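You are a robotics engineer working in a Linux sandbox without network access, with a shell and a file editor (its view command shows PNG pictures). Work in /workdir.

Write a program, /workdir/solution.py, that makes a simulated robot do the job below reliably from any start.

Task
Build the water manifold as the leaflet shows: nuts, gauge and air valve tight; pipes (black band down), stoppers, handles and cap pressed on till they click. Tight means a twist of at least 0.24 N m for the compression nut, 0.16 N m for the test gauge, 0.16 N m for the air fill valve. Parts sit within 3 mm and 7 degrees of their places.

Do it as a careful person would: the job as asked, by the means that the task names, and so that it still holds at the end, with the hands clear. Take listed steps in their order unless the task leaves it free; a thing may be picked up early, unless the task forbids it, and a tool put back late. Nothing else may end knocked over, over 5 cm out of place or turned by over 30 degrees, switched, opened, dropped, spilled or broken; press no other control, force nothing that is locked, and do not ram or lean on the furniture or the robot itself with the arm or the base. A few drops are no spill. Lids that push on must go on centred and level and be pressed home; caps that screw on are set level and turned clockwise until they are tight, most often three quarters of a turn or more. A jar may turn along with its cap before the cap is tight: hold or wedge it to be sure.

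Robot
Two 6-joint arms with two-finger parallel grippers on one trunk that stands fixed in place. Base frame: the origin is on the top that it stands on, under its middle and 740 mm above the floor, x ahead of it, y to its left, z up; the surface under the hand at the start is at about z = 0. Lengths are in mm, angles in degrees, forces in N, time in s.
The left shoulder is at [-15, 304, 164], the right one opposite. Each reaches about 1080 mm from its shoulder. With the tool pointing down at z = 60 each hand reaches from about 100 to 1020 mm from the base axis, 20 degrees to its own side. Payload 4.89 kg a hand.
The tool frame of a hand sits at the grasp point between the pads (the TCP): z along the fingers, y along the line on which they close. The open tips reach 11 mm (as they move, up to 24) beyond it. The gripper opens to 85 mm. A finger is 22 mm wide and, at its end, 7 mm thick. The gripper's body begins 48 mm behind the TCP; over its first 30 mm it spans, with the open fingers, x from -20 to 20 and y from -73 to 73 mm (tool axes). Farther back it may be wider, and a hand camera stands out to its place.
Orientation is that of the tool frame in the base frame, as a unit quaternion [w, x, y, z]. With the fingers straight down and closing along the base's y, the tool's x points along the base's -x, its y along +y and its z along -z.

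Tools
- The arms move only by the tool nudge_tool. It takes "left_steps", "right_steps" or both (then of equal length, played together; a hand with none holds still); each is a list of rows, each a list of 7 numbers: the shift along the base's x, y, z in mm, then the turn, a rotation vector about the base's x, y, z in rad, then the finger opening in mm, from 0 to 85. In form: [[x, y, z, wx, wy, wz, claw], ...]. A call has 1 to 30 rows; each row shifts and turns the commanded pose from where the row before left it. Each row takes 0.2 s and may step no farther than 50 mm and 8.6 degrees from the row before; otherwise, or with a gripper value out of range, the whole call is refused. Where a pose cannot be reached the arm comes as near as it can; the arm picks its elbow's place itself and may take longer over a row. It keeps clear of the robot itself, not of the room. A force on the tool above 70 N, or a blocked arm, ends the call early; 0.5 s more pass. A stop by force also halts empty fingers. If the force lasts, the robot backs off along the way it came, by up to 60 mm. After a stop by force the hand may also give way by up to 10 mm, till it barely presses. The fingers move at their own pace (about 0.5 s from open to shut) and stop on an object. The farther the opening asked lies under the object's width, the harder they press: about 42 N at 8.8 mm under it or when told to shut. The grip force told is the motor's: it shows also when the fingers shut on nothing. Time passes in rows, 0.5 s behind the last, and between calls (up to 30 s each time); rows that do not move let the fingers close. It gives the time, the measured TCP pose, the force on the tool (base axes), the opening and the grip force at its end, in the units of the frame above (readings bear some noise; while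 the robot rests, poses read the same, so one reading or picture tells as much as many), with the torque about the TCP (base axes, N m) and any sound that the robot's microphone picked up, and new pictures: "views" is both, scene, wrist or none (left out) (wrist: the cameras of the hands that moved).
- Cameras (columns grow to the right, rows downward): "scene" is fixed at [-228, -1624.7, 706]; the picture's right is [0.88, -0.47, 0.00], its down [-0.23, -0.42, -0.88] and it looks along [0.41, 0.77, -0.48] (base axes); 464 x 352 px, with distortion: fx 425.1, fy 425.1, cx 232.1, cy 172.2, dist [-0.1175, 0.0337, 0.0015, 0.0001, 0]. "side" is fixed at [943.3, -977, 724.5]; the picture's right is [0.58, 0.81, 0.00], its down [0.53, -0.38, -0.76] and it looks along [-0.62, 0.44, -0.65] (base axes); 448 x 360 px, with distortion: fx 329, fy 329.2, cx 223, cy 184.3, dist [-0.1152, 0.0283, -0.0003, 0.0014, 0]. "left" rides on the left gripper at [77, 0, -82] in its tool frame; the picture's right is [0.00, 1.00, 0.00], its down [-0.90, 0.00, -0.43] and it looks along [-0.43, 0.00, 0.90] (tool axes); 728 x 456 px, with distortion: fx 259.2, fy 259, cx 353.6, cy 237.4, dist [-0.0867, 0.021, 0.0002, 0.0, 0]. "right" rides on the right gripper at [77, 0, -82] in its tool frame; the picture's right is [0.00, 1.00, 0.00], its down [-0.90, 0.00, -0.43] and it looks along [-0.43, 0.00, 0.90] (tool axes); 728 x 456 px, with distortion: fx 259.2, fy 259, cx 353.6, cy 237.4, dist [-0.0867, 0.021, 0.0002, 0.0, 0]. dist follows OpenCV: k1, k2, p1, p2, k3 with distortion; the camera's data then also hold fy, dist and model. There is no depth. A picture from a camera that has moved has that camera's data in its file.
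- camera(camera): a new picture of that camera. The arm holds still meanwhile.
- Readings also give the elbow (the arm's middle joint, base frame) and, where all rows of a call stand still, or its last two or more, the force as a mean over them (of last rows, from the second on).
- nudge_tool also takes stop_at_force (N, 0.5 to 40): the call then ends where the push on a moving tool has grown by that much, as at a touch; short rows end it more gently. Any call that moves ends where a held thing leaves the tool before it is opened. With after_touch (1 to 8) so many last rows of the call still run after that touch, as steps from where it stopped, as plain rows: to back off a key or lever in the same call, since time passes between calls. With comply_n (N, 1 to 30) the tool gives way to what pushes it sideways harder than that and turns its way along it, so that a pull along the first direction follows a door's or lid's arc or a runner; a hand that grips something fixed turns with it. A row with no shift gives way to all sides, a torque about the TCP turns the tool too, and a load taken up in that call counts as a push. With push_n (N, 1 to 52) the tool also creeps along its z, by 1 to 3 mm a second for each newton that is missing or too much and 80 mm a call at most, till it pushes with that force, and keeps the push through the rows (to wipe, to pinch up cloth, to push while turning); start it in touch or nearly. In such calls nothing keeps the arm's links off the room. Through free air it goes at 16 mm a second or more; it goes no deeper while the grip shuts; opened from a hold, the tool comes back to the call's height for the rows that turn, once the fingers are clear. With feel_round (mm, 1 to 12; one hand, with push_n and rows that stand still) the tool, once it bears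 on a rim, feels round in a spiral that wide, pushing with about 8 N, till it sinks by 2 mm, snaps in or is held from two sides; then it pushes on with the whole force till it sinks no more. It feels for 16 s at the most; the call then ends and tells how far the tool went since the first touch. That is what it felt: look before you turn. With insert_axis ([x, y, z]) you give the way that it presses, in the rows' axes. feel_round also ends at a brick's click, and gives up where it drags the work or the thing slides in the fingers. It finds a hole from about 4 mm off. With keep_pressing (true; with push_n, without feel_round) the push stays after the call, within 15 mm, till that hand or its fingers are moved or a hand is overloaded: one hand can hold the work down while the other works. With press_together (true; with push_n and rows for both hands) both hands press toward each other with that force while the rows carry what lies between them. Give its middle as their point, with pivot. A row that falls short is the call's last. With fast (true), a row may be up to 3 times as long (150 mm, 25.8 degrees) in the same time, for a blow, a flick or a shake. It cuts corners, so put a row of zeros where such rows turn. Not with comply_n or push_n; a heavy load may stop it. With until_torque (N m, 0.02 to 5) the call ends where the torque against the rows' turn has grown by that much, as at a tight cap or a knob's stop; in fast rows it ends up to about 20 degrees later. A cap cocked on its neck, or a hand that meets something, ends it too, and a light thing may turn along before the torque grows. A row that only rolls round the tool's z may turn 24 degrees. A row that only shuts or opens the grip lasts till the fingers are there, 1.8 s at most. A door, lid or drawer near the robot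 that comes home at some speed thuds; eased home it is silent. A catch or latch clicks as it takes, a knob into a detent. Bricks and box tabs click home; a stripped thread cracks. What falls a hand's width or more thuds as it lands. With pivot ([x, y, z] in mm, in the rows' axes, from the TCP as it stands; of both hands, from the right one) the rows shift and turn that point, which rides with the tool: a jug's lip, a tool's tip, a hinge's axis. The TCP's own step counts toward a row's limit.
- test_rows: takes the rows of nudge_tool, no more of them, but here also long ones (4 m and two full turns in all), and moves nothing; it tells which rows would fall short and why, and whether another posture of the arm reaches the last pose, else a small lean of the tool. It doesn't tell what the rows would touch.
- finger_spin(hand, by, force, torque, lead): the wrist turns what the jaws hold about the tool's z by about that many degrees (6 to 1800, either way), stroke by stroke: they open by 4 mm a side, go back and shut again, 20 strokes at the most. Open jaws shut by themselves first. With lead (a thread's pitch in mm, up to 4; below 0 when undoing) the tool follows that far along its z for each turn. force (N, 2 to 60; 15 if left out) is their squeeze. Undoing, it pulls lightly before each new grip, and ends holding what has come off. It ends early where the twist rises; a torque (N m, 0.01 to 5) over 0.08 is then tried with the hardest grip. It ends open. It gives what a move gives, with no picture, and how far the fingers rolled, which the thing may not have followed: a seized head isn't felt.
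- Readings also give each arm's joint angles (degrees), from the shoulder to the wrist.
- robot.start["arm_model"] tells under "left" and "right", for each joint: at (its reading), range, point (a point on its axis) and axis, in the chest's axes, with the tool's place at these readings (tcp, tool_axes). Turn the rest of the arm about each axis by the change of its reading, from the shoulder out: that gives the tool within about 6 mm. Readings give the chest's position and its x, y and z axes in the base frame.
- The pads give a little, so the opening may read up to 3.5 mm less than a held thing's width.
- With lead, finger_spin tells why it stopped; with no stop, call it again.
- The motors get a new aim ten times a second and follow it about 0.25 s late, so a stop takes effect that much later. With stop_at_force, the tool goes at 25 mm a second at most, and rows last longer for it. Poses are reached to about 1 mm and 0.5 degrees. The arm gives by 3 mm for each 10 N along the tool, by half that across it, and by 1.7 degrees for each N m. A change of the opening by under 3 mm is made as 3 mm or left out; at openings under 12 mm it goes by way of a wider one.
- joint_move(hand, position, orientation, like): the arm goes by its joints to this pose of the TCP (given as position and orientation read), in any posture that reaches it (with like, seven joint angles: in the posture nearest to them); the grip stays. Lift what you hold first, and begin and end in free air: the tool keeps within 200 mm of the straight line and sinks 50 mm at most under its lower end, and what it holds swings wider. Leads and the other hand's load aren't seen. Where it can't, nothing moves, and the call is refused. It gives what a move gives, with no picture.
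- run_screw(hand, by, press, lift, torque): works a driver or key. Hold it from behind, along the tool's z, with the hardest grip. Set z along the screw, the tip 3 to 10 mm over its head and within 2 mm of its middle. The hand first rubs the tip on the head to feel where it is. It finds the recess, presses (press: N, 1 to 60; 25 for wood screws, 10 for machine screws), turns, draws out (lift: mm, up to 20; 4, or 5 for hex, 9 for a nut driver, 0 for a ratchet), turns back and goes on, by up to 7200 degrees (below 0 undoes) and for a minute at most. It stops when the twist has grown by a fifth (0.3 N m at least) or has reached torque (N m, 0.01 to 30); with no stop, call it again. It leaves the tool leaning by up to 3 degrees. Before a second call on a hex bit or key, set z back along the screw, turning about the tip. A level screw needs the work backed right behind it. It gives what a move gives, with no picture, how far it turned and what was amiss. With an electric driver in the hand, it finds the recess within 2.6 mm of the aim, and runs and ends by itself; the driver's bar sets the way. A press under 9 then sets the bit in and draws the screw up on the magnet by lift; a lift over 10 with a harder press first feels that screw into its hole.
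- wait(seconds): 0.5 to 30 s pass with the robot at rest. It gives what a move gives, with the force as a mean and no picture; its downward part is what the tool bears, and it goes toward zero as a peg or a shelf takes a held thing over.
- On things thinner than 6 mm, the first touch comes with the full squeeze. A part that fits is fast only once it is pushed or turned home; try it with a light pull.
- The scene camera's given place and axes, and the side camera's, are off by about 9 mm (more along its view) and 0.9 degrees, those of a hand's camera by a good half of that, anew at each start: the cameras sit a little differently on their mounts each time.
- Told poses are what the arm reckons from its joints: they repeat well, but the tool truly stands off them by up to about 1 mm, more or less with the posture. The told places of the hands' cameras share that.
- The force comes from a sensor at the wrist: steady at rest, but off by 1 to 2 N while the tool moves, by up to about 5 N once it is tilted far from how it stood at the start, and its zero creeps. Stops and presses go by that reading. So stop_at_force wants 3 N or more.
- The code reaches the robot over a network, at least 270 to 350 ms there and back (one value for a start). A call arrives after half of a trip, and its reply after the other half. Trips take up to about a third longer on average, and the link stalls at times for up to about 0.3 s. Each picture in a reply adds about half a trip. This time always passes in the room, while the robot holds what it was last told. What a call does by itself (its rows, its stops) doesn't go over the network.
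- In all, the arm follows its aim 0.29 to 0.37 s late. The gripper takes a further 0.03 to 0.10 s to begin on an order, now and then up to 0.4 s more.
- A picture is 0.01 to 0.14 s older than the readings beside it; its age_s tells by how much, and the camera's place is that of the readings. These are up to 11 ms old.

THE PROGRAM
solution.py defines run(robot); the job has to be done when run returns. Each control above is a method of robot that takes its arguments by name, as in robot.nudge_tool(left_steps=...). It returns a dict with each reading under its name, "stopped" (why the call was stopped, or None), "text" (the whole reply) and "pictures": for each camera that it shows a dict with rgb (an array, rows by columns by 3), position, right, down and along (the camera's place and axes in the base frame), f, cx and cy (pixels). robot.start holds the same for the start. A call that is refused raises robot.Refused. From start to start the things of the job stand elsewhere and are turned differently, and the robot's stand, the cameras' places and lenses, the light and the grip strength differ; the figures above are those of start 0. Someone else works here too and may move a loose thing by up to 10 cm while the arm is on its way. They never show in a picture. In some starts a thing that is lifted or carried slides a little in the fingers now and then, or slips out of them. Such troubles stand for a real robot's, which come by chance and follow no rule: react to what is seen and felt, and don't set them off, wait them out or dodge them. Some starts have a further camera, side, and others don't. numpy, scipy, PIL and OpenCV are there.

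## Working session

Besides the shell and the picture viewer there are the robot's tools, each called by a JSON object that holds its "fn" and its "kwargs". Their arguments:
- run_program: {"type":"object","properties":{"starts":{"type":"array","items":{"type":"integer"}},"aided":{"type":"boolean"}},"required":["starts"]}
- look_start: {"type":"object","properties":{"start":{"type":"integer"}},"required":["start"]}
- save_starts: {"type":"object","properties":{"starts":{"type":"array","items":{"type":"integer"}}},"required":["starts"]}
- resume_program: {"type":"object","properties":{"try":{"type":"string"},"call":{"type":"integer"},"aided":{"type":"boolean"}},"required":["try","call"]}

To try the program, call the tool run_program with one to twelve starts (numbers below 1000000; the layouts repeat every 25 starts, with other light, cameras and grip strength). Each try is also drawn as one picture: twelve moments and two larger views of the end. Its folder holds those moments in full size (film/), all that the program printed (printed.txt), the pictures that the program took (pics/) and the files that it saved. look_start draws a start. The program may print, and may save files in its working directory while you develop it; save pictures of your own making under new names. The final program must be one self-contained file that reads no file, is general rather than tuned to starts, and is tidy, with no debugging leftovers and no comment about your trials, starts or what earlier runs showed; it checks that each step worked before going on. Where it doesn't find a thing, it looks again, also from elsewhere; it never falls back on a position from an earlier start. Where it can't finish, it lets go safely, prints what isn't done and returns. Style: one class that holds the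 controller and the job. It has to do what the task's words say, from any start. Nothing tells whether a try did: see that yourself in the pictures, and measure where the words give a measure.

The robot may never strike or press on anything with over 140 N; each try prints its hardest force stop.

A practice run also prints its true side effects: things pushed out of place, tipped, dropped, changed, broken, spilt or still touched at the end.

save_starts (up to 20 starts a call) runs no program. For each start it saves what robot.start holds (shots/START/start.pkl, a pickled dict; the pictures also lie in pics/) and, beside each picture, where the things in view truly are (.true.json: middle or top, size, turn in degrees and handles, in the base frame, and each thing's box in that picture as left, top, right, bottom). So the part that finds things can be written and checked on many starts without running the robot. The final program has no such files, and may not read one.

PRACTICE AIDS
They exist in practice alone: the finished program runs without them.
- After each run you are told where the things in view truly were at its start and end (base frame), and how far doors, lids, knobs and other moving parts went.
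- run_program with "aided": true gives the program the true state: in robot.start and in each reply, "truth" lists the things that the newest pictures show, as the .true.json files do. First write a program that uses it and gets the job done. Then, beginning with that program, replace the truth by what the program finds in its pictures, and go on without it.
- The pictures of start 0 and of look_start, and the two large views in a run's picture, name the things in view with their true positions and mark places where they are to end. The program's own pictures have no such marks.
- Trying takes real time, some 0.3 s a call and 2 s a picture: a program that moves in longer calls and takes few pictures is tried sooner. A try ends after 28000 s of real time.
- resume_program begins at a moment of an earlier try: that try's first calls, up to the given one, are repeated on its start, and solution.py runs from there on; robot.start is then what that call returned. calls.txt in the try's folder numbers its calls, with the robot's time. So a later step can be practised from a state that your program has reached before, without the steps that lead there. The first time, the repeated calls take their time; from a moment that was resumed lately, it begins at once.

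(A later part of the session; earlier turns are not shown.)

```bash
cd /workdir; cat src/p1.py | head -420
```

```text
"""Builds the water manifold.

The hand cameras find the manifold, the pipe rack, the easel and the loose parts by fitting
solid models to the pictures. A planner chooses for each part a hand, a grasp and a free way
to its place, and force, height, finger gap and the click tell whether the step has worked.
Lengths are in mm, angles in degrees unless a name says otherwise; poses are 4 x 4 matrices.
"""
import heapq
from collections import Counter
from functools import lru_cache
from types import SimpleNamespace as Record

import cv2
import numpy as np
from numpy.linalg import inv, norm
from scipy.ndimage import binary_fill_holes, binary_opening, distance_transform_edt
from scipy.optimize import least_squares
from scipy.spatial import ConvexHull
from scipy.spatial.transform import Rotation

# ---------------------------------------------------------------- geometry

UP = np.array([0.0, 0.0, 1.0])


def turn(axis, degrees):
    return Rotation.from_euler(axis, degrees, degrees=True).as_matrix()


def pose(place=(0, 0, 0), yaw=0.0, attitude=np.eye(3)):
    frame = np.eye(4)
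    frame[:3, :3] = turn("z", yaw) @ attitude
    frame[:3, 3] = place
    return frame


def twist(values):
    """The pose given by a shift and a rotation vector in degrees."""
    return pose(values[:3], 0, Rotation.from_rotvec(np.radians(values[3:])).as_matrix())


def apply(frame, points):
    return np.asarray(points, float) @ frame[:3, :3].T + frame[:3, 3]


def shifted(frames, by):
    frames = np.array(frames)
    frames[..., :3, 3] += by
    return frames


def backed(frames, distance):
    """Tool poses drawn back along the fingers."""
    return shifted(frames, -distance * frames[..., :3, 2])


def spun(frame, centre, angles):
    """Copies of a pose, turned by each angle about the upright through centre."""
    return np.array([pose(centre, angle) for angle in angles]) @ shifted(frame, -np.asarray(centre))


def down(tilt):
    """Attitude of a tool that points down; a positive tilt brings its camera above it."""
    return np.diag([-1.0, 1.0, -1.0]) @ turn("y", tilt)


def heading(vector):
    return np.degrees(np.arctan2(vector[1], vector[0]))


# ---------------------------------------------------------------- solid models

def circle(radius, corners=32, phase=0.0):
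    angles = np.radians(phase + np.arange(corners) * 360 / corners)
    return radius * np.c_[np.cos(angles), np.sin(angles)]


def layers(*sections):
    """The corners of a convex solid, from its outlines at several heights."""
    return np.vstack([np.c_[outline, np.full(len(outline), z)] for outline, z in sections])


def cylinder(radius, foot, top, at=(0, 0)):
    return layers((circle(radius) + at, foot), (circle(radius) + at, top))


def box(x0, x1, y0, y1, z0, z1, chamfer=0.0):
    if chamfer:
        inset = chamfer * np.repeat(1 - np.eye(3), 2, axis=1) * np.tile([1, -1], 3)
        return np.vstack([box(*limits) for limits in [x0, x1, y0, y1, z0, z1] + inset])
    return np.array([[x, y, z] for x in (x0, x1) for y in (y0, y1) for z in (z0, z1)], float)


def shape(solids, covers=()):
    """Edges and faces of a union of convex solids; covers only hide what lies behind them."""
    edges, planes, skins = [], [], []
    for index, corners in enumerate([*solids, *covers]):
        hull = ConvexHull(corners)
        planes.append(np.unique(hull.equations.round(5), axis=0))
        face, side = np.nonzero(hull.neighbors > np.arange(len(hull.neighbors))[:, None])
        normals = hull.equations[face, :3], hull.equations[hull.neighbors[face, side], :3]
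        ends = [corners[hull.simplices[face, (side + k) % 3]] for k in (1, 2)]
        found = np.stack([*ends, *normals], 1)[np.sum(normals[0] * normals[1], 1) < 0.9999]
        long = [np.linspace(a, b, int(norm(b - a) / 20) + 2) for a, b, _, _ in found if norm(b - a) > 30]
        skins.append(np.vstack([corners, *long]))
        if index < len(solids):
            edges.append(found)
    start, end, left, right = np.concatenate(edges).transpose(1, 0, 2)
    return Record(solids=list(solids), planes=planes, skins=skins, start=start, end=end,
                  left=left, right=right, sharp=np.sum(left * right, 1) < 0.93)


def block(frame, x0, x1, y0, y1, z0, z1, rounding=0.0):
    """An obstacle: a box in the given frame, grown sideways by rounding (so also a cylinder)."""
    centre = frame @ pose([(x0 + x1) / 2, (y0 + y1) / 2, (z0 + z1) / 2])
    half = np.array([x1 - x0, y1 - y0, z1 - z0]) / 2
    extent = abs(centre[:3, :3]) @ (half + [rounding, rounding, 0])
    return Record(frame=centre, half=half, rounding=rounding, extent=extent)


def post(frame, radius, foot, top, at=(0, 0)):
    return block(frame, at[0], at[0], at[1], at[1], foot, top, radius)


# The manifold's x runs along its bar from the air valve to the gauge; its valves point to -y.
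BAR_Y, VALVE_Y, AIR_X, GAUGE_X = 12.5, -32.5, -130, 135
OUTLETS = {"red": -65, "white": 0, "blue": 65}


def manifold_solids():
    solids = [box(-170, 170, -57.5, 57.5, 0, 18.2), box(-152, 152, -3.5, 28.5, 18.2, 51, 3),
              cylinder(6.35, 51, 63, (AIR_X, BAR_Y)), cylinder(6.35, 51, 62, (GAUGE_X, BAR_Y))]
    for x in OUTLETS.values():
        at = (x, BAR_Y)
        solids += [cylinder(11.5, 51, 68, at), box(x - 12, x + 12, -43.4, -3.5, 18.2, 45.2, 2.8),
                   np.vstack([cylinder(5.25, 68, 82, at), cylinder(3.7, 82, 84, at)]),
                   np.vstack([box(x - 4.75, x + 4.75, -34.85, -30.15, 45.2, 56.7),
                              box(x - 4.75, x + 4.75, -33.65, -31.35, 56.7, 58.2)])]
    for x in (-100, 100):
        solids += [box(x - 6, x + 6, -5, 30, 18.2, 52.7), box(x - 6, x + 6, -19.3, 44.3, 18.2, 20)]
    return solids


def manifold_blocks(frame):
    blocks = [block(frame, -170, 170, -57.5, 57.5, 0, 20), block(frame, -166, 166, -4, 29, 0, 52),
              post(frame, 6.5, 0, 63, (AIR_X, BAR_Y)), post(frame, 6.5, 0, 63, (GAUGE_X, BAR_Y))]
    for x in OUTLETS.values():
        blocks += [post(frame, 11.5, 0, 68, (x, BAR_Y)), post(frame, 5.5, 0, 84, (x, BAR_Y)),
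                   block(frame, x - 12, x + 12, -44, 0, 0, 46), block(frame, x - 5, x + 5, -35, -30, 0, 58)]
    return blocks


def handle_solids():
    hub = [(-5.5, 0), (5.5, 0), (5.5, 15.2), (-5.5, 15.2)]
    wing = np.array([(5.5, 0), (12, 0), (21, 5), (21, 19.3), (5.5, 15.2)])
    return [np.array([[x, y, z] for x, z in outline for y in (-7, 7)], float)
            for outline in (hub, wing, wing * [-1, 1])]


MANIFOLD = shape(manifold_solids())
RACK_BOXES = [(-75, 75, -20, 80, 0, 8), (-75, 75, 40, 80, 8, 26)]
RACK_PEGS, RACK_TOP = (-50, 0, 50), 8
RACK = shape([box(*limits) for limits in RACK_BOXES])
EASEL_LEAN = pose(attitude=turn("y", 30))
EASEL = shape([apply(EASEL_LEAN, box(-2, 10, -225, 225, 0, 310)), box(0, 170, -225, 225, 0, 2)])

# Each part stands on its origin with z up, as it is mounted.
#   tones: its colours     radius, height: its bulk     side: height of its axis when it lies
#   width: what the fingers close on, least and most     opening: the gap that passes over it
#   standing: height of the fingertips over its foot     lying: their place along its axis
KINDS = {
    "pipe": Record(model=shape([cylinder(7.5, 0, 90), cylinder(5.7, 90, 90.1)]),
                   tones=tuple(OUTLETS), radius=7.5, height=90, side=7.5,
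                   width=(15, 15), opening=35, standing=21, lying=36),
    "ring": Record(model=shape([cylinder(10.7, 0, 9.4), cylinder(8.9, -0.1, 9.5)]),
                   tones=("copper",), radius=10.7, height=9.4, side=10.3,
                   width=(20, 21.5), opening=34, standing=2, lying=5),
    "nut": Record(model=shape([cylinder(16.7, 0, 21.7), cylinder(8.9, 21.7, 21.8), cylinder(11.5, -0.1, 0)]),
                  tones=("brass", "copper"), radius=17, height=21.7, side=15.7,
                  width=(31.3, 34), opening=47, standing=6, lying=14),
    "stopper": Record(model=shape([layers((circle(3.5), 0), (circle(5), 1.5), (circle(5), 14)),
                                   cylinder(10.1, 14, 27)]),
                      tones=("black",), radius=10.3, height=27, side=10.1,
                      width=(20, 21.5), opening=34, standing=15, lying=20.5),
    "handle": Record(model=shape(handle_solids()),
                     tones=tuple(OUTLETS), radius=21, height=19.3, side=7,
                     width=(42, 42), opening=55, standing=5, lying=14),
    "valve": Record(model=shape([layers((circle(13.3, 6, 30), 0), (circle(13.3, 6, 30), 16.8)),
                                 layers((circle(10), 16.8), (circle(3.1), 20)), cylinder(3.1, 20, 41.3)]),
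                    tones=("brass", "copper"), radius=13.4, height=41.3, side=11.7,
                    width=(23.2, 27), opening=40, standing=4, lying=14),
    "cap": Record(model=shape([cylinder(7.5, 0, 14.2)]),
                  tones=("brass",), radius=7.5, height=14.2, side=7.5,
                  width=(14, 15.5), opening=29, standing=4, lying=11),
    "gauge": Record(model=shape([cylinder(12.5, 0, 21.5), cylinder(25.4, 21.5, 37.5),
                                 cylinder(25.9, 37.5, 43.3), cylinder(23.1, 43.3, 43.4)]),
                    tones=("white", "black"), radius=26, height=43.4, side=25.9,
                    width=(49.5, 52), opening=68, standing=25, lying=33),
}
RESTS = {"pipe": ("lying", "standing"), "ring": ("standing", "lying"),
         "stopper": ("lying", "inverted"), "valve": ("lying", "standing"),
         "handle": ("lying", "standing", "inverted")}


def rests(kind):
    return RESTS.get(kind, ("standing", "lying", "inverted"))


def resting(kind, rest, x, y, yaw):
    """The pose of a part that rests on the table with its middle over x, y."""
    spec = KINDS[kind]
    if rest == "lying":
        return pose([x, y, spec.side], yaw, turn("x", 90)) @ pose([0, 0, -spec.height / 2])
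    if rest == "inverted":
        return pose([x, y, spec.height], yaw, turn("x", 180))
    return pose([x, y, 0], yaw)


def rest_of(frame):
    return ("inverted", "lying", "standing")[int(np.round(frame[2, 2])) + 1]


def make_part(kind, tone, frame, score=1.3, racked=False):
    """score tells how well the part fitted the picture, range from how far that was taken."""
    return Record(kind=kind, tone=tone, pose=frame, score=score, range=300.0, racked=racked, home=False)


def doubt(part):
    return part.range * (1.6 - part.score) ** 2


def middle(part):
    return apply(part.pose, [0, 0, KINDS[part.kind].height / 2])


def part_blocks(kind, frame):
    if kind == "handle":
        return [block(frame, -21, 21, -7, 7, 0, 19.3)]
    if kind == "valve":
        return [post(frame, 13.4, 0, 19), post(frame, 3.5, 0, 41.3)]
    return [post(frame, KINDS[kind].radius, 0, KINDS[kind].height)]


# ---------------------------------------------------------------- the gripper

def tip(gap):
    """How far the fingertips reach beyond the TCP."""
    return np.sqrt(57.15 ** 2 - (gap / 2 - 6.5) ** 2) - 32.5


def finger_boxes(gap):
    """(frame, limits) of the pads and links of both fingers, in tool axes."""
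    end, face = tip(gap), gap / 2
    swing = np.array([0, face - 6.5, end + 32.5])
    inner_root, outer_root = np.array([0, 12.7, -76.5]), np.array([0, 30.6, -83])
    knuckle = outer_root + turn("x", 41.2 - np.degrees(np.arcsin(swing[1] / 57.15))) @ [0, 31.5, -4.1]

    def link(a, b, half_width, radius):
        frame = pose(a, 0, turn("x", np.degrees(np.arctan2(a[1] - b[1], b[2] - a[2]))))
        return frame, (-half_width, half_width, -radius, radius, -0.7 * radius, norm(b - a) + 0.7 * radius)

    boxes = [(pose(), (-11, 11, face, face + 6.5, end - 37.5, end)),
             (pose(), (-8, 8, face + 6.5, face + 12.5, end - 42, end - 8)),
             link(inner_root + swing, outer_root + swing, 13.5, 7),
             link(outer_root + swing, knuckle, 13.5, 8), link(inner_root, inner_root + swing, 19.5, 6)]
    return [(pose(yaw=yaw) @ frame, limits) for yaw in (0, 180) for frame, limits in boxes]


PALM_BOXES = [(pose(), (-20, 20, -42, 42, -75, -48)), (pose(), (-32, 32, -42, 42, -101, -75))]
CAMERA_BOXES = [(pose(), (62, 98, -17, 17, -119, -82)), (pose(), (36, 64, -9, 9, -128, -108)),
                (pose(), (-56, -33, -17, 17, -124, -84))]


@lru_cache(maxsize=None)
def hand_spheres(gap):
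    """Rows of x, y, z and radius that cover the gripper; the pads' have no radius."""
    spheres = [[0, 0, z, 39] for z in (-125, -150, -175, -200)]
    for index, (frame, limits) in enumerate(finger_boxes(gap) + PALM_BOXES + CAMERA_BOXES):
        step, radius = (8, 0) if index in (0, 5) else (14, 1)
        low, high = np.reshape(limits, (3, 2)).T
        axes = [np.linspace(a, b, int(np.ceil((b - a) / step)) + 1) for a, b in zip(low, high)]
        grid = np.stack(np.meshgrid(*axes), -1).reshape(-1, 3)
        skin = apply(frame, grid[((grid == low) | (grid == high)).any(1)])
        spheres.extend(np.c_[skin, np.full(len(skin), radius)])
    return np.array(spheres)


def load_spheres(kind, hold):
    """Spheres that cover a part held at the pose hold, in tool axes."""
    spec = KINDS[kind]
    if kind == "handle":
        centres, radius = np.array([[x, 0, z] for x in (-16, -5, 5, 16) for z in (5, 14)]), 8
    else:
        radius = spec.radius
        inset = min(radius, spec.height) / 2
        centres = np.linspace(inset * UP, (spec.height - inset) * UP, int(spec.height / radius) + 1)
    return np.c_[apply(hold, centres), np.full(len(centres), radius + 1)]


# ---------------------------------------------------------------- pictures

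def make_view(picture, mount, tool, gap, slack):
    """A picture with its camera, the mat in it, and the area that the fingers hide."""
    left, _, right = np.linalg.svd(np.array([picture[key] for key in ("right", "down", "along")]).T)
    told = pose(picture["position"], 0, left @ right)
    rgb = picture["rgb"].astype(np.float32)
    view = Record(told=told, eye=told @ mount, tool=tool, gap=gap, size=rgb.shape[:2],
                  lens=np.array([[picture["f"], 0, picture["cx"]],
                                 [0, picture.get("fy", picture["f"]), picture["cy"]], [0, 0, 1]]),
                  distortion=np.array(picture.get("dist", np.zeros(5)), float),
                  image=cv2.GaussianBlur(np.log(rgb + 25), (0, 0), 0.6))
    red, green, blue = np.log(cv2.GaussianBlur(rgb, (0, 0), 0.7) + 12).transpose(2, 0, 1)
    hue = np.dstack([red - green, blue - green])
    greenish = hue[::3, ::3][(abs(hue[::3, ::3, 1] + 0.36) < 0.24) & (green[::3, ::3] > 4)]
    mat_hue = np.array([-0.08, -0.35])
    if len(greenish) > 100:
        mat_hue = np.median(greenish[greenish[:, 0] <= np.percentile(greenish[:, 0], 20)], 0)
        for _ in range(3):
            mat_hue = np.median(greenish[norm(greenish - mat_hue, axis=1) < 0.1], 0)
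    hue -= mat_hue.astype(np.float32)
    off_hue = norm(hue / np.float32([0.15, 0.2]), axis=2)
    weight = ((off_hue < 0.7) & (red < np.log(242 + 12))).astype(np.float32) + 1e-4
    light = green - cv2.GaussianBlur(green * weight, (0, 0), 7) / cv2.GaussianBlur(weight, (0, 0), 7)
    view.tone = np.dstack([hue, light])
    view.mat = (np.hypot(off_hue, light / 0.55) < 1) & (red < np.log(242 + 12))
    mask_fingers(view, slack)
    return view


def mask_fingers(view, slack):
    solids = [apply(frame, box(*limits)) for frame, limits in finger_boxes(view.gap) + PALM_BOXES]
    view.fingers = grown(silhouette(view, solids, view.tool), slack)


def grown(mask, pixels):
    disc = cv2.getStructuringElement(cv2.MORPH_ELLIPSE, (2 * pixels + 1, 2 * pixels + 1))
    return cv2.dilate(mask.astype(np.uint8), disc) > 0


def project(view, points):
    """Pixels of points; those behind the camera fall far outside the picture."""
    local = (points - view.eye[:3, 3]) @ view.eye[:3, :3]
    flat = local[..., :2] / np.maximum(local[..., 2:], 1e-3)
    flat /= np.maximum(norm(flat, axis=-1, keepdims=True) / 3, 1)
    x, y = flat[..., 0], flat[..., 1]
    k1, k2, p1, p2, k3 = view.distortion
    r2 = x * x + y * y
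    scale = 1 + r2 * (k1 + r2 * (k2 + r2 * k3))
    bent = np.stack([x * scale + 2 * p1 * x * y + p2 * (r2 + 2 * x * x),
                     y * scale + p1 * (r2 + 2 * y * y) + 2 * p2 * x * y], -1)
    return bent * view.lens.diagonal()[:2] + view.lens[:2, 2]


def on_level(view, pixel, height):
    """The point at this height that a pixel shows."""
    flat = cv2.undistortPoints(np.array([[pixel]], float), view.lens, view.distortion).ravel()
    ray = view.eye[:3, :3] @ [*flat, 1]
    return view.eye[:3, 3] + ray * (height - view.eye[2, 3]) / min(ray[2], -1e-3)


def sample(view, layer, pixels, margin=2):
    """The layer's values at the pixels, and which of them the picture shows."""
    size = np.array(view.size[::-1])
    u, v = np.moveaxis(np.clip(pixels.round(), 0, size - 1).astype(int), -1, 0)
    inside = ((pixels > margin) & (pixels < size - 1 - margin)).all(-1)
    return layer[v, u], inside & ~view.fingers[v, u]


def silhouette(view, solids, frame, corner=(0, 0), size=None):
    mask = np.zeros(size or view.size, np.uint8)
    for corners in solids:
        pixels = (project(view, apply(frame, corners)) - corner) * 16
        cv2.fillConvexPoly(mask, cv2.convexHull(pixels.round().astype(np.int32)), 255, cv2.LINE_8, 4)
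    return mask > 0


def visible_edges(model, eye, step):
    """Points on the outlines and sharp edges that are seen from eye, with their directions."""
    sight = eye - model.start
    left, right = np.sum(model.left * sight, 1) > 0, np.sum(model.right * sight, 1) > 0
    shown = (left ^ right) | (model.sharp & left)
    along = (model.end - model.start)[shown]
    lengths = norm(along, axis=1)
    reach = np.cumsum(lengths)
    stations = np.arange(step / 2, reach[-1], step)
    edge = np.searchsorted(reach, stations)
    directions = along[edge] / lengths[edge, None]
    points = model.end[shown][edge] - directions * (reach[edge] - stations)[:, None]
    seen = np.ones(len(points), bool)
    for planes in model.planes:
        rate = (eye - points) @ planes[:, :3].T
        rate[abs(rate) < 1e-9] = 1e-9
        cut = -(points @ planes[:, :3].T + planes[:, 3] + 0.05) / rate
        seen &= np.where(rate < 0, cut, 0).max(1).clip(0) >= np.where(rate > 0, cut, 1).min(1)
    return points[seen], directions[seen]


def nearest_edges(view, pixels, normals, width):
    """How far along each normal the picture has an edge, and how clear that edge is."""
    offsets = np.arange(-width - 1, width + 1.01, 0.5)
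    profile = 0
    for side in (-1, 0, 1):
        spots = pixels[:, None] + normals[:, None] * offsets[:, None] + side * normals[:, None, ::-1] * [1, -1]
        profile += cv2.remap(view.image, spots.astype(np.float32), None, cv2.INTER_LINEAR) / 3
    slope = norm(profile[:, 2:] - profile[:, :-2], axis=2)
    before, here, after, offsets = slope[:, :-2], slope[:, 1:-1], slope[:, 2:], offsets[2:-2]
    merit = ((here >= after) & (here > before)) * np.sqrt(here) * np.exp(-(offsets / width) ** 2)
    best = np.arange(len(pixels)), merit.argmax(1)
    before, here, after, found = before[best], here[best], after[best], merit[best] > 0
    between = 0.25 * (before - after) / np.minimum(before - 2 * here + after, -1e-6)
    return offsets[best[1]] + between * found, np.clip((here - 0.04) / 0.16, 0, 1) * found


def fit(views, model, place, spread, widths, step, start=None):
    """Fits the values from which place(values, view) makes the model's pose.

    The values are expected within spread of zero. Returns them with the share of the model's
    edges that the pictures confirm."""
    values = np.zeros(len(spread)) if start is None else start
    stiffness, quality = 1 / np.square(spread), 0.0
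```

```bash
cd /workdir; sed -n 420,720p src/p1.py
```

```text
    stiffness, quality = 1 / np.square(spread), 0.0
    for width in widths:
        matches, weights = [], []
        for view in views:
            frame = place(values, view)
            points, directions = visible_edges(model, apply(inv(frame), view.eye[:3, 3]), step)
            pixels = project(view, apply(frame, points))
            seen = sample(view, view.mat, pixels, 6)[1]
            if seen.sum() < 5:
                continue
            points, pixels = points[seen], pixels[seen]
            normals = (project(view, apply(frame, points + 0.1 * directions[seen])) - pixels)[:, ::-1] * [1, -1]
            normals /= norm(normals, axis=1, keepdims=True) + 1e-9
            offsets, clearness = nearest_edges(view, pixels, normals, width)
            matches.append((view, points, normals, pixels + normals * offsets[:, None]))
            weights.append(clearness)
        if not matches:
            return values, 0.0

        def misses(trial):
            return np.concatenate([np.sum((project(view, apply(place(trial, view), points)) - found) * normals, 1)
                                   for view, points, normals, found in matches])

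        weights, miss, change = np.concatenate(weights), misses(values), np.zeros(len(values))
        slopes = np.array([misses(values + unit / 100) - miss for unit in np.eye(len(values))]).T * 100
        for _ in range(5):
            trust = weights / (1 + ((miss + slopes @ change) / (0.3 * width)) ** 2)
            change = -np.linalg.solve(slopes.T @ (slopes * trust[:, None]) + np.diag(stiffness),
                                      slopes.T @ (trust * miss) + stiffness * values)
        values = values + change
        quality = np.mean(weights * (abs(miss + slopes @ change) < 0.8))
    return values, quality


def slid(frame, values, centre=None):
    """A pose shifted by x and y, turned by an angle about centre, and perhaps raised."""
    centre = frame[:3, 3] if centre is None else centre
    return shifted(spun(frame, centre, values[2:3])[0], [values[0], values[1], sum(values[3:])])


def fit_on_table(views, model, frame, spread, widths, step, centre=None):
    values, quality = fit(views, model, lambda trial, view: slid(frame, trial, centre), spread, widths, step)
    return slid(frame, values[:3], centre), quality


def tone_of(tones):
    """The name of the mean colour of pixels, given by their hue and light beside the mat's."""
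    warm, cool, light = tones.mean(0) - [0.12, 0.17, 0]
    if np.hypot(warm, cool) < 0.17:
        return "white" if light > -0.05 else "black"
    return ("blue", "brass", "copper", "red", "blue")[np.searchsorted([-140, -65, -28, 55], heading([warm, cool]))]


def recognise(view, blob, unknown, corner):
    """The part that fits a patch of the picture best, or None.

    blob and unknown are masks of a window with its top left at corner."""
    window = np.s_[corner[1]:corner[1] + blob.shape[0], corner[0]:corner[0] + blob.shape[1]]
    tone = tone_of(view.tone[window][blob & ~view.mat[window]])
    centre = np.argwhere(blob).mean(0)[::-1] + corner

    def overlap(kind, frame):
        drawn = silhouette(view, KINDS[kind].model.solids, frame, corner, blob.shape)
        shown = drawn & ~unknown
        if shown.sum() <= 0.7 * drawn.sum():
            return 0.0, centre
        return (shown & blob).sum() / (shown | blob).sum(), np.argwhere(shown).mean(0)[::-1] + corner

    guesses = []
    for kind, spec in KINDS.items():
        for rest in rests(kind) if tone in spec.tones else ():
            if (kind, rest, tone) == ("gauge", "inverted", "white"):
                continue
            level = spec.side if rest == "lying" else spec.height / 2
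            spot = on_level(view, centre, level)
            for yaw in range(0, 360, 15) if rest == "lying" or kind == "handle" else (0,):
                frame = resting(kind, rest, *spot[:2], yaw)
                share, drawn_centre = overlap(kind, frame)
                if share < 0.2:
                    break
                frame = shifted(frame, spot - on_level(view, drawn_centre, level))
                guesses.append((overlap(kind, frame)[0] + 0.04 * (rest == rests(kind)[0]), kind, frame))
    guesses.sort(key=lambda guess: -guess[0])
    tried, fits = [], [(0.0, None)]
    for share, kind, frame in guesses:
        if share < max(0.6, guesses[0][0] - 0.15) or len(tried) == 5:
            break
        if any(kind == other and np.trace(frame[:3, :3].T @ turned) > 2.6 for other, turned in tried):
            continue
        tried.append((kind, frame[:3, :3]))
        part = make_part(kind, tone, frame)
        part.range = norm(middle(part) - view.eye[:3, 3])
        part.pose, quality = fit_on_table([view], KINDS[kind].model, frame, (3, 3, 10),
                                          (3, 2, 1.5, 1.2), part.range / 250, middle(part))
        share = overlap(kind, part.pose)[0]
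        part.score = share + 0.5 * quality
        if share > 0.66 and quality > 0.3 and part.score > 0.93:
            fits.append((part.score + part.range / 2500 * (rest_of(frame) == rests(kind)[0]), part))
    return max(fits, key=lambda found: found[0])[1]


def find_parts(view, unknown, around):
    """The parts that lie on the mat outside the unknown area, within reach of around."""
    count, labels, stats, centres = cv2.connectedComponentsWithStats((~view.mat & ~unknown).astype(np.uint8))
    parts = []
    for label in range(1, count):
        left, top, width, height, area = stats[label]
        spot = on_level(view, centres[label], 10)
        distance = norm(spot - view.eye[:3, 3])
        pixel = distance / view.lens[0, 0]
        cut = min(left, top, view.size[1] - left - width, view.size[0] - top - height) < 2
        if cut or distance > 620 or norm(spot[:2] - around[:2]) > 640 or not 70 < area * pixel ** 2 < 12000:
            continue
        pad = max(width, height) // 3 + 4
        corner = np.maximum([left - pad, top - pad], 0)
        window = np.s_[corner[1]:top + height + pad, corner[0]:left + width + pad]
        blob = binary_fill_holes(labels[window] == label)
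        runs_on = (unknown & ~view.mat)[window][grown(blob, 1) & ~blob].mean() > 0.15
        part = not runs_on and recognise(view, blob, unknown[window], corner)
        if part:
            parts.append(part)
    return parts


# ---------------------------------------------------------------- the table from above

CELL = 5.0
TABLE = np.stack(np.meshgrid(np.arange(-250, 900, CELL), np.arange(-1300, 1000, CELL), [0.0],
                             indexing="ij"), -1)[:, :, 0]


def from_above(view, layer, height=0.0):
    """A layer of the picture as a map of the table at a height, and where it is seen."""
    points = TABLE + height * UP
    values, seen = sample(view, layer, project(view, points))
    seen &= norm(points - view.eye[:3, 3], axis=2) < 900
    return values & seen, seen


def best_matches(layer, rectangles, yaws, count):
    """(score, pose) where a pattern of (x0, x1, y0, y1, weight) rectangles agrees with a map."""
    offsets = np.stack(np.meshgrid(*[np.arange(-48, 49) * CELL] * 2, indexing="ij"), -1)
    scores, matches = [], []
    for yaw in yaws:
        x, y = np.moveaxis(offsets @ turn("z", yaw)[:2, :2], -1, 0)
        pattern = sum(weight * ((x >= x0) & (x <= x1) & (y >= y0) & (y <= y1))
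                      for x0, x1, y0, y1, weight in rectangles).astype(np.float32)
        scores.append(cv2.filter2D(layer.astype(np.float32), -1, pattern / abs(pattern).sum(),
                                   borderType=cv2.BORDER_CONSTANT))
    scores = np.array(scores)
    for _ in range(count):
        k, i, j = np.unravel_index(scores.argmax(), scores.shape)
        matches.append((scores[k, i, j], pose(TABLE[i, j], yaws[k])))
        scores[:, max(i - 4, 0):i + 5, max(j - 4, 0):j + 5] = -1
    return matches


def bare_share(view, solids, frame):
    """How much of the place where these solids should be seen shows the bare mat."""
    inner = ~grown(~silhouette(view, solids, frame), 1) & ~view.fingers
    return (inner & view.mat).sum() / max(inner.sum(), 30)


def find_board(views, model, taken=False):
    """(quality, pose) of the best fit of a model on a wooden board, off the part of the map that is taken."""
    (x0, y0, _), (x1, y1, _) = model.solids[0].min(0), model.solids[0].max(0)
    votes = 0
    for view in views:
        wood = from_above(view, ~view.mat & (view.tone[..., 1] < 0.08), 15)[0]
        votes = votes + 1.0 * wood - from_above(view, view.mat, 15)[0]
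    pattern = [(x0 - 20, x1 + 20, y0 - 20, y1 + 20, -1.5), (x0, x1, y0, y1, 2.5)]
    fits = [(0.0, None)]
    for score, frame in best_matches(np.where(taken, 0, np.sign(votes)), pattern, range(0, 180, 5), 4):
        shown = [sample(view, view.mat, project(view, apply(frame, model.skins[0])))[1].mean() for view in views]
        guesses = spun(frame, apply(frame, [(x0 + x1) / 2, (y0 + y1) / 2, 0]), (0, 180))
        for k in np.argsort(shown)[-3:]:
            for guess in guesses if score > 0.45 and shown[k] > 0.7 else ():
                found, quality = fit_on_table([views[k]], model, guess, (8, 8, 4, 4), (8, 6, 4, 3, 2, 1.5), 5)
                fits.append((quality - 2 * bare_share(views[k], model.solids[:1], found), found))
    return max(fits, key=lambda found: found[0])


def settle(view, model, frame):
    """(quality, pose) of the best fit of a model that is within about 15 mm of frame."""
    fits = [fit_on_table([view], model, shifted(frame, [x, y, 0]), (6, 6, 3, 4), (8, 6, 4, 3, 2, 1.5), 6)[::-1]
            for x in (-10, 0, 10) for y in (-10, 0, 10)]
    return max(fits, key=lambda found: found[0])


def find_easel(bare, seen, behind):
    """(score, pose) of the foot of the easel that stands behind a place, facing the robot."""
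    near = (abs(TABLE[..., 1] - behind[1]) < 420) & (TABLE[..., 0] > behind[0] + 100)
    pattern = [(-25, 60, -240, 240, -1), (0, 60, -210, 210, 1), (0, 30, -210, 210, 1)]
    return best_matches((seen - 2.0 * bare) * near, pattern, np.arange(-24, 25, 1.5), 1)[0]


# ---------------------------------------------------------------- the arms

JOINT_RANGE = np.array([[-165, -90, 12, -60, 15, -170], [165, 107, 157, 222, 165, 170]])


def arm_geometry(start, name):
    """Link lengths from the robot's arm model; the left arm is the right one mirrored."""
    model, chest = start["arm_model"][name], np.array(start["chest position"])
    points, axes = np.array(model["point"]) + chest, np.array(model["axis"])
    side = np.sign(-points[0, 1])
    lateral = axes[1] * side
    return Record(name=name, base=points[0], mirror=np.array([1, side, 1]),
                  upper=norm(np.cross(points[3] - points[1], lateral)),
                  fore=norm(np.cross(points[4] - points[3], lateral)),
                  offset=(points[5] - points[0]) @ lateral,
                  wrist=(points[5] - points[6]) @ axes[5] * side,
                  hand=(model["tcp"] + chest - points[5]) @ np.array(model["tool_axes"])[2])


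def dot(a, b):
    return np.sum(a * b, -1)


def joints_for(arm, tools):
    """The six joint angles for each tool pose, with the elbow up; NaN where there are none."""
    x, z = tools[..., :3, 0] * arm.mirror, tools[..., :3, 2] * arm.mirror
    wrist = (tools[..., :3, 3] - arm.base) * arm.mirror - arm.hand * z
    with np.errstate(invalid="ignore", divide="ignore"):
        pan = np.arctan2(wrist[..., 1], wrist[..., 0]) - np.arcsin(arm.offset / norm(wrist[..., :2], axis=-1))
        outward = np.stack([np.cos(pan), np.sin(pan), 0 * pan], -1)
        lateral = np.cross(UP, outward)
        link = np.cross(z, lateral)
        link /= norm(link, axis=-1, keepdims=True)
        out, rise = dot(wrist - arm.wrist * link, outward), wrist[..., 2] - arm.wrist * link[..., 2]
        elbow = np.arccos((out ** 2 + rise ** 2 - arm.upper ** 2 - arm.fore ** 2) / (2 * arm.upper * arm.fore))
        lift = np.arctan2(out, rise) - np.arctan2(arm.fore * np.sin(elbow), arm.upper + arm.fore * np.cos(elbow))
        return np.degrees(np.stack([pan, lift, elbow, lift + elbow + np.arctan2(link[..., 2], dot(link, outward)),
                                    np.arccos(dot(z, lateral)),
                                    np.arctan2(dot(np.cross(x, link), z), -dot(link, x))], -1))


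def posture(arm, joints):
    """Tool poses for rows of joint angles, with the links as (from, to, radius) capsules."""
    pan, lift, elbow, bend, swing, roll = np.radians(joints).T[..., None]
    outward = np.hstack([np.cos(pan), np.sin(pan), 0 * pan])
    lateral = np.cross(UP, outward)

    def way(angle):
        return outward * np.sin(angle) + UP * np.cos(angle)

    link = way(lift + elbow - bend + np.pi / 2)
    z = lateral * np.cos(swing) + np.cross(lateral, link) * np.sin(swing)
    x = (-link * np.cos(roll) - np.cross(z, link) * np.sin(roll)) * arm.mirror
    crook = arm.upper * way(lift)
    end = crook + arm.fore * way(lift + elbow)
    knob = end + arm.offset * lateral
    wrist = knob + arm.wrist * link
    links = [(0 * lateral, 150 * lateral, 62), (138 * lateral, crook + 138 * lateral, 50),
             (crook + 150 * lateral, crook, 58), (crook + 7 * lateral, end + 7 * lateral, 42),
             (end - 15 * lateral, knob, 46), (knob - 25 * link, wrist, 46), (wrist - 25 * z, wrist + 70 * z, 46)]
    tools = np.tile(np.eye(4), (len(joints), 1, 1))
    tools[:, :3] = np.stack([x, np.cross(z * arm.mirror, x), z * arm.mirror,
                             arm.base + (wrist + arm.hand * z) * arm.mirror], -1)
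    return tools, [(arm.base + a * arm.mirror, arm.base + b * arm.mirror, radius) for a, b, radius in links]


def beads(links):
    """Spheres along capsules: centres for each posture, and radii."""
    centres, radii = [], []
    for a, b, radius in links:
        for share in np.linspace(0, 1, int(norm(b[0] - a[0]) / 30) + 2):
            centres.append(a + share * (b - a))
            radii.append(radius)
    return np.stack(centres, 1), np.array(radii)


def capsule_distance(centres, radii, a, b, radius):
    """For each posture, the least distance of its spheres from a capsule."""
    a, along = np.reshape(a, (-1, 1, 3)), np.reshape(np.subtract(b, a), (-1, 1, 3))
    share = np.clip(dot(centres - a, along) / dot(along, along), 0, 1)
    return (norm(centres - a - share[..., None] * along, axis=-1) - radii).min(1) - radius


FAR = 30.0


def block_distance(centres, radii, blocks):
    """For each posture, the least distance of its spheres from the blocks, up to FAR."""
    least = np.full(len(centres), FAR)
    low, high = (centres - radii[:, None]).min(1) - FAR, (centres + radii[:, None]).max(1) + FAR
    for item in blocks:
        centre = item.frame[:3, 3]
        near = np.flatnonzero(((low < centre + item.extent) & (high > centre - item.extent)).all(1))
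        posture_of, sphere = np.nonzero(centres[near, :, 2] - radii < centre[2] + item.extent[2] + FAR)
        if len(sphere):
            beyond = abs((centres[near[posture_of], sphere] - centre) @ item.frame[:3, :3]) - item.half
            side = norm(beyond[:, :2].clip(0), axis=1) + beyond[:, :2].max(1).clip(None, 0) - item.rounding
            top = beyond[:, 2]
            distance = np.hypot(side.clip(0), top.clip(0)) + np.maximum(side, top).clip(None, 0)
            np.minimum.at(least, near[posture_of], distance - radii[sphere])
    return least
```

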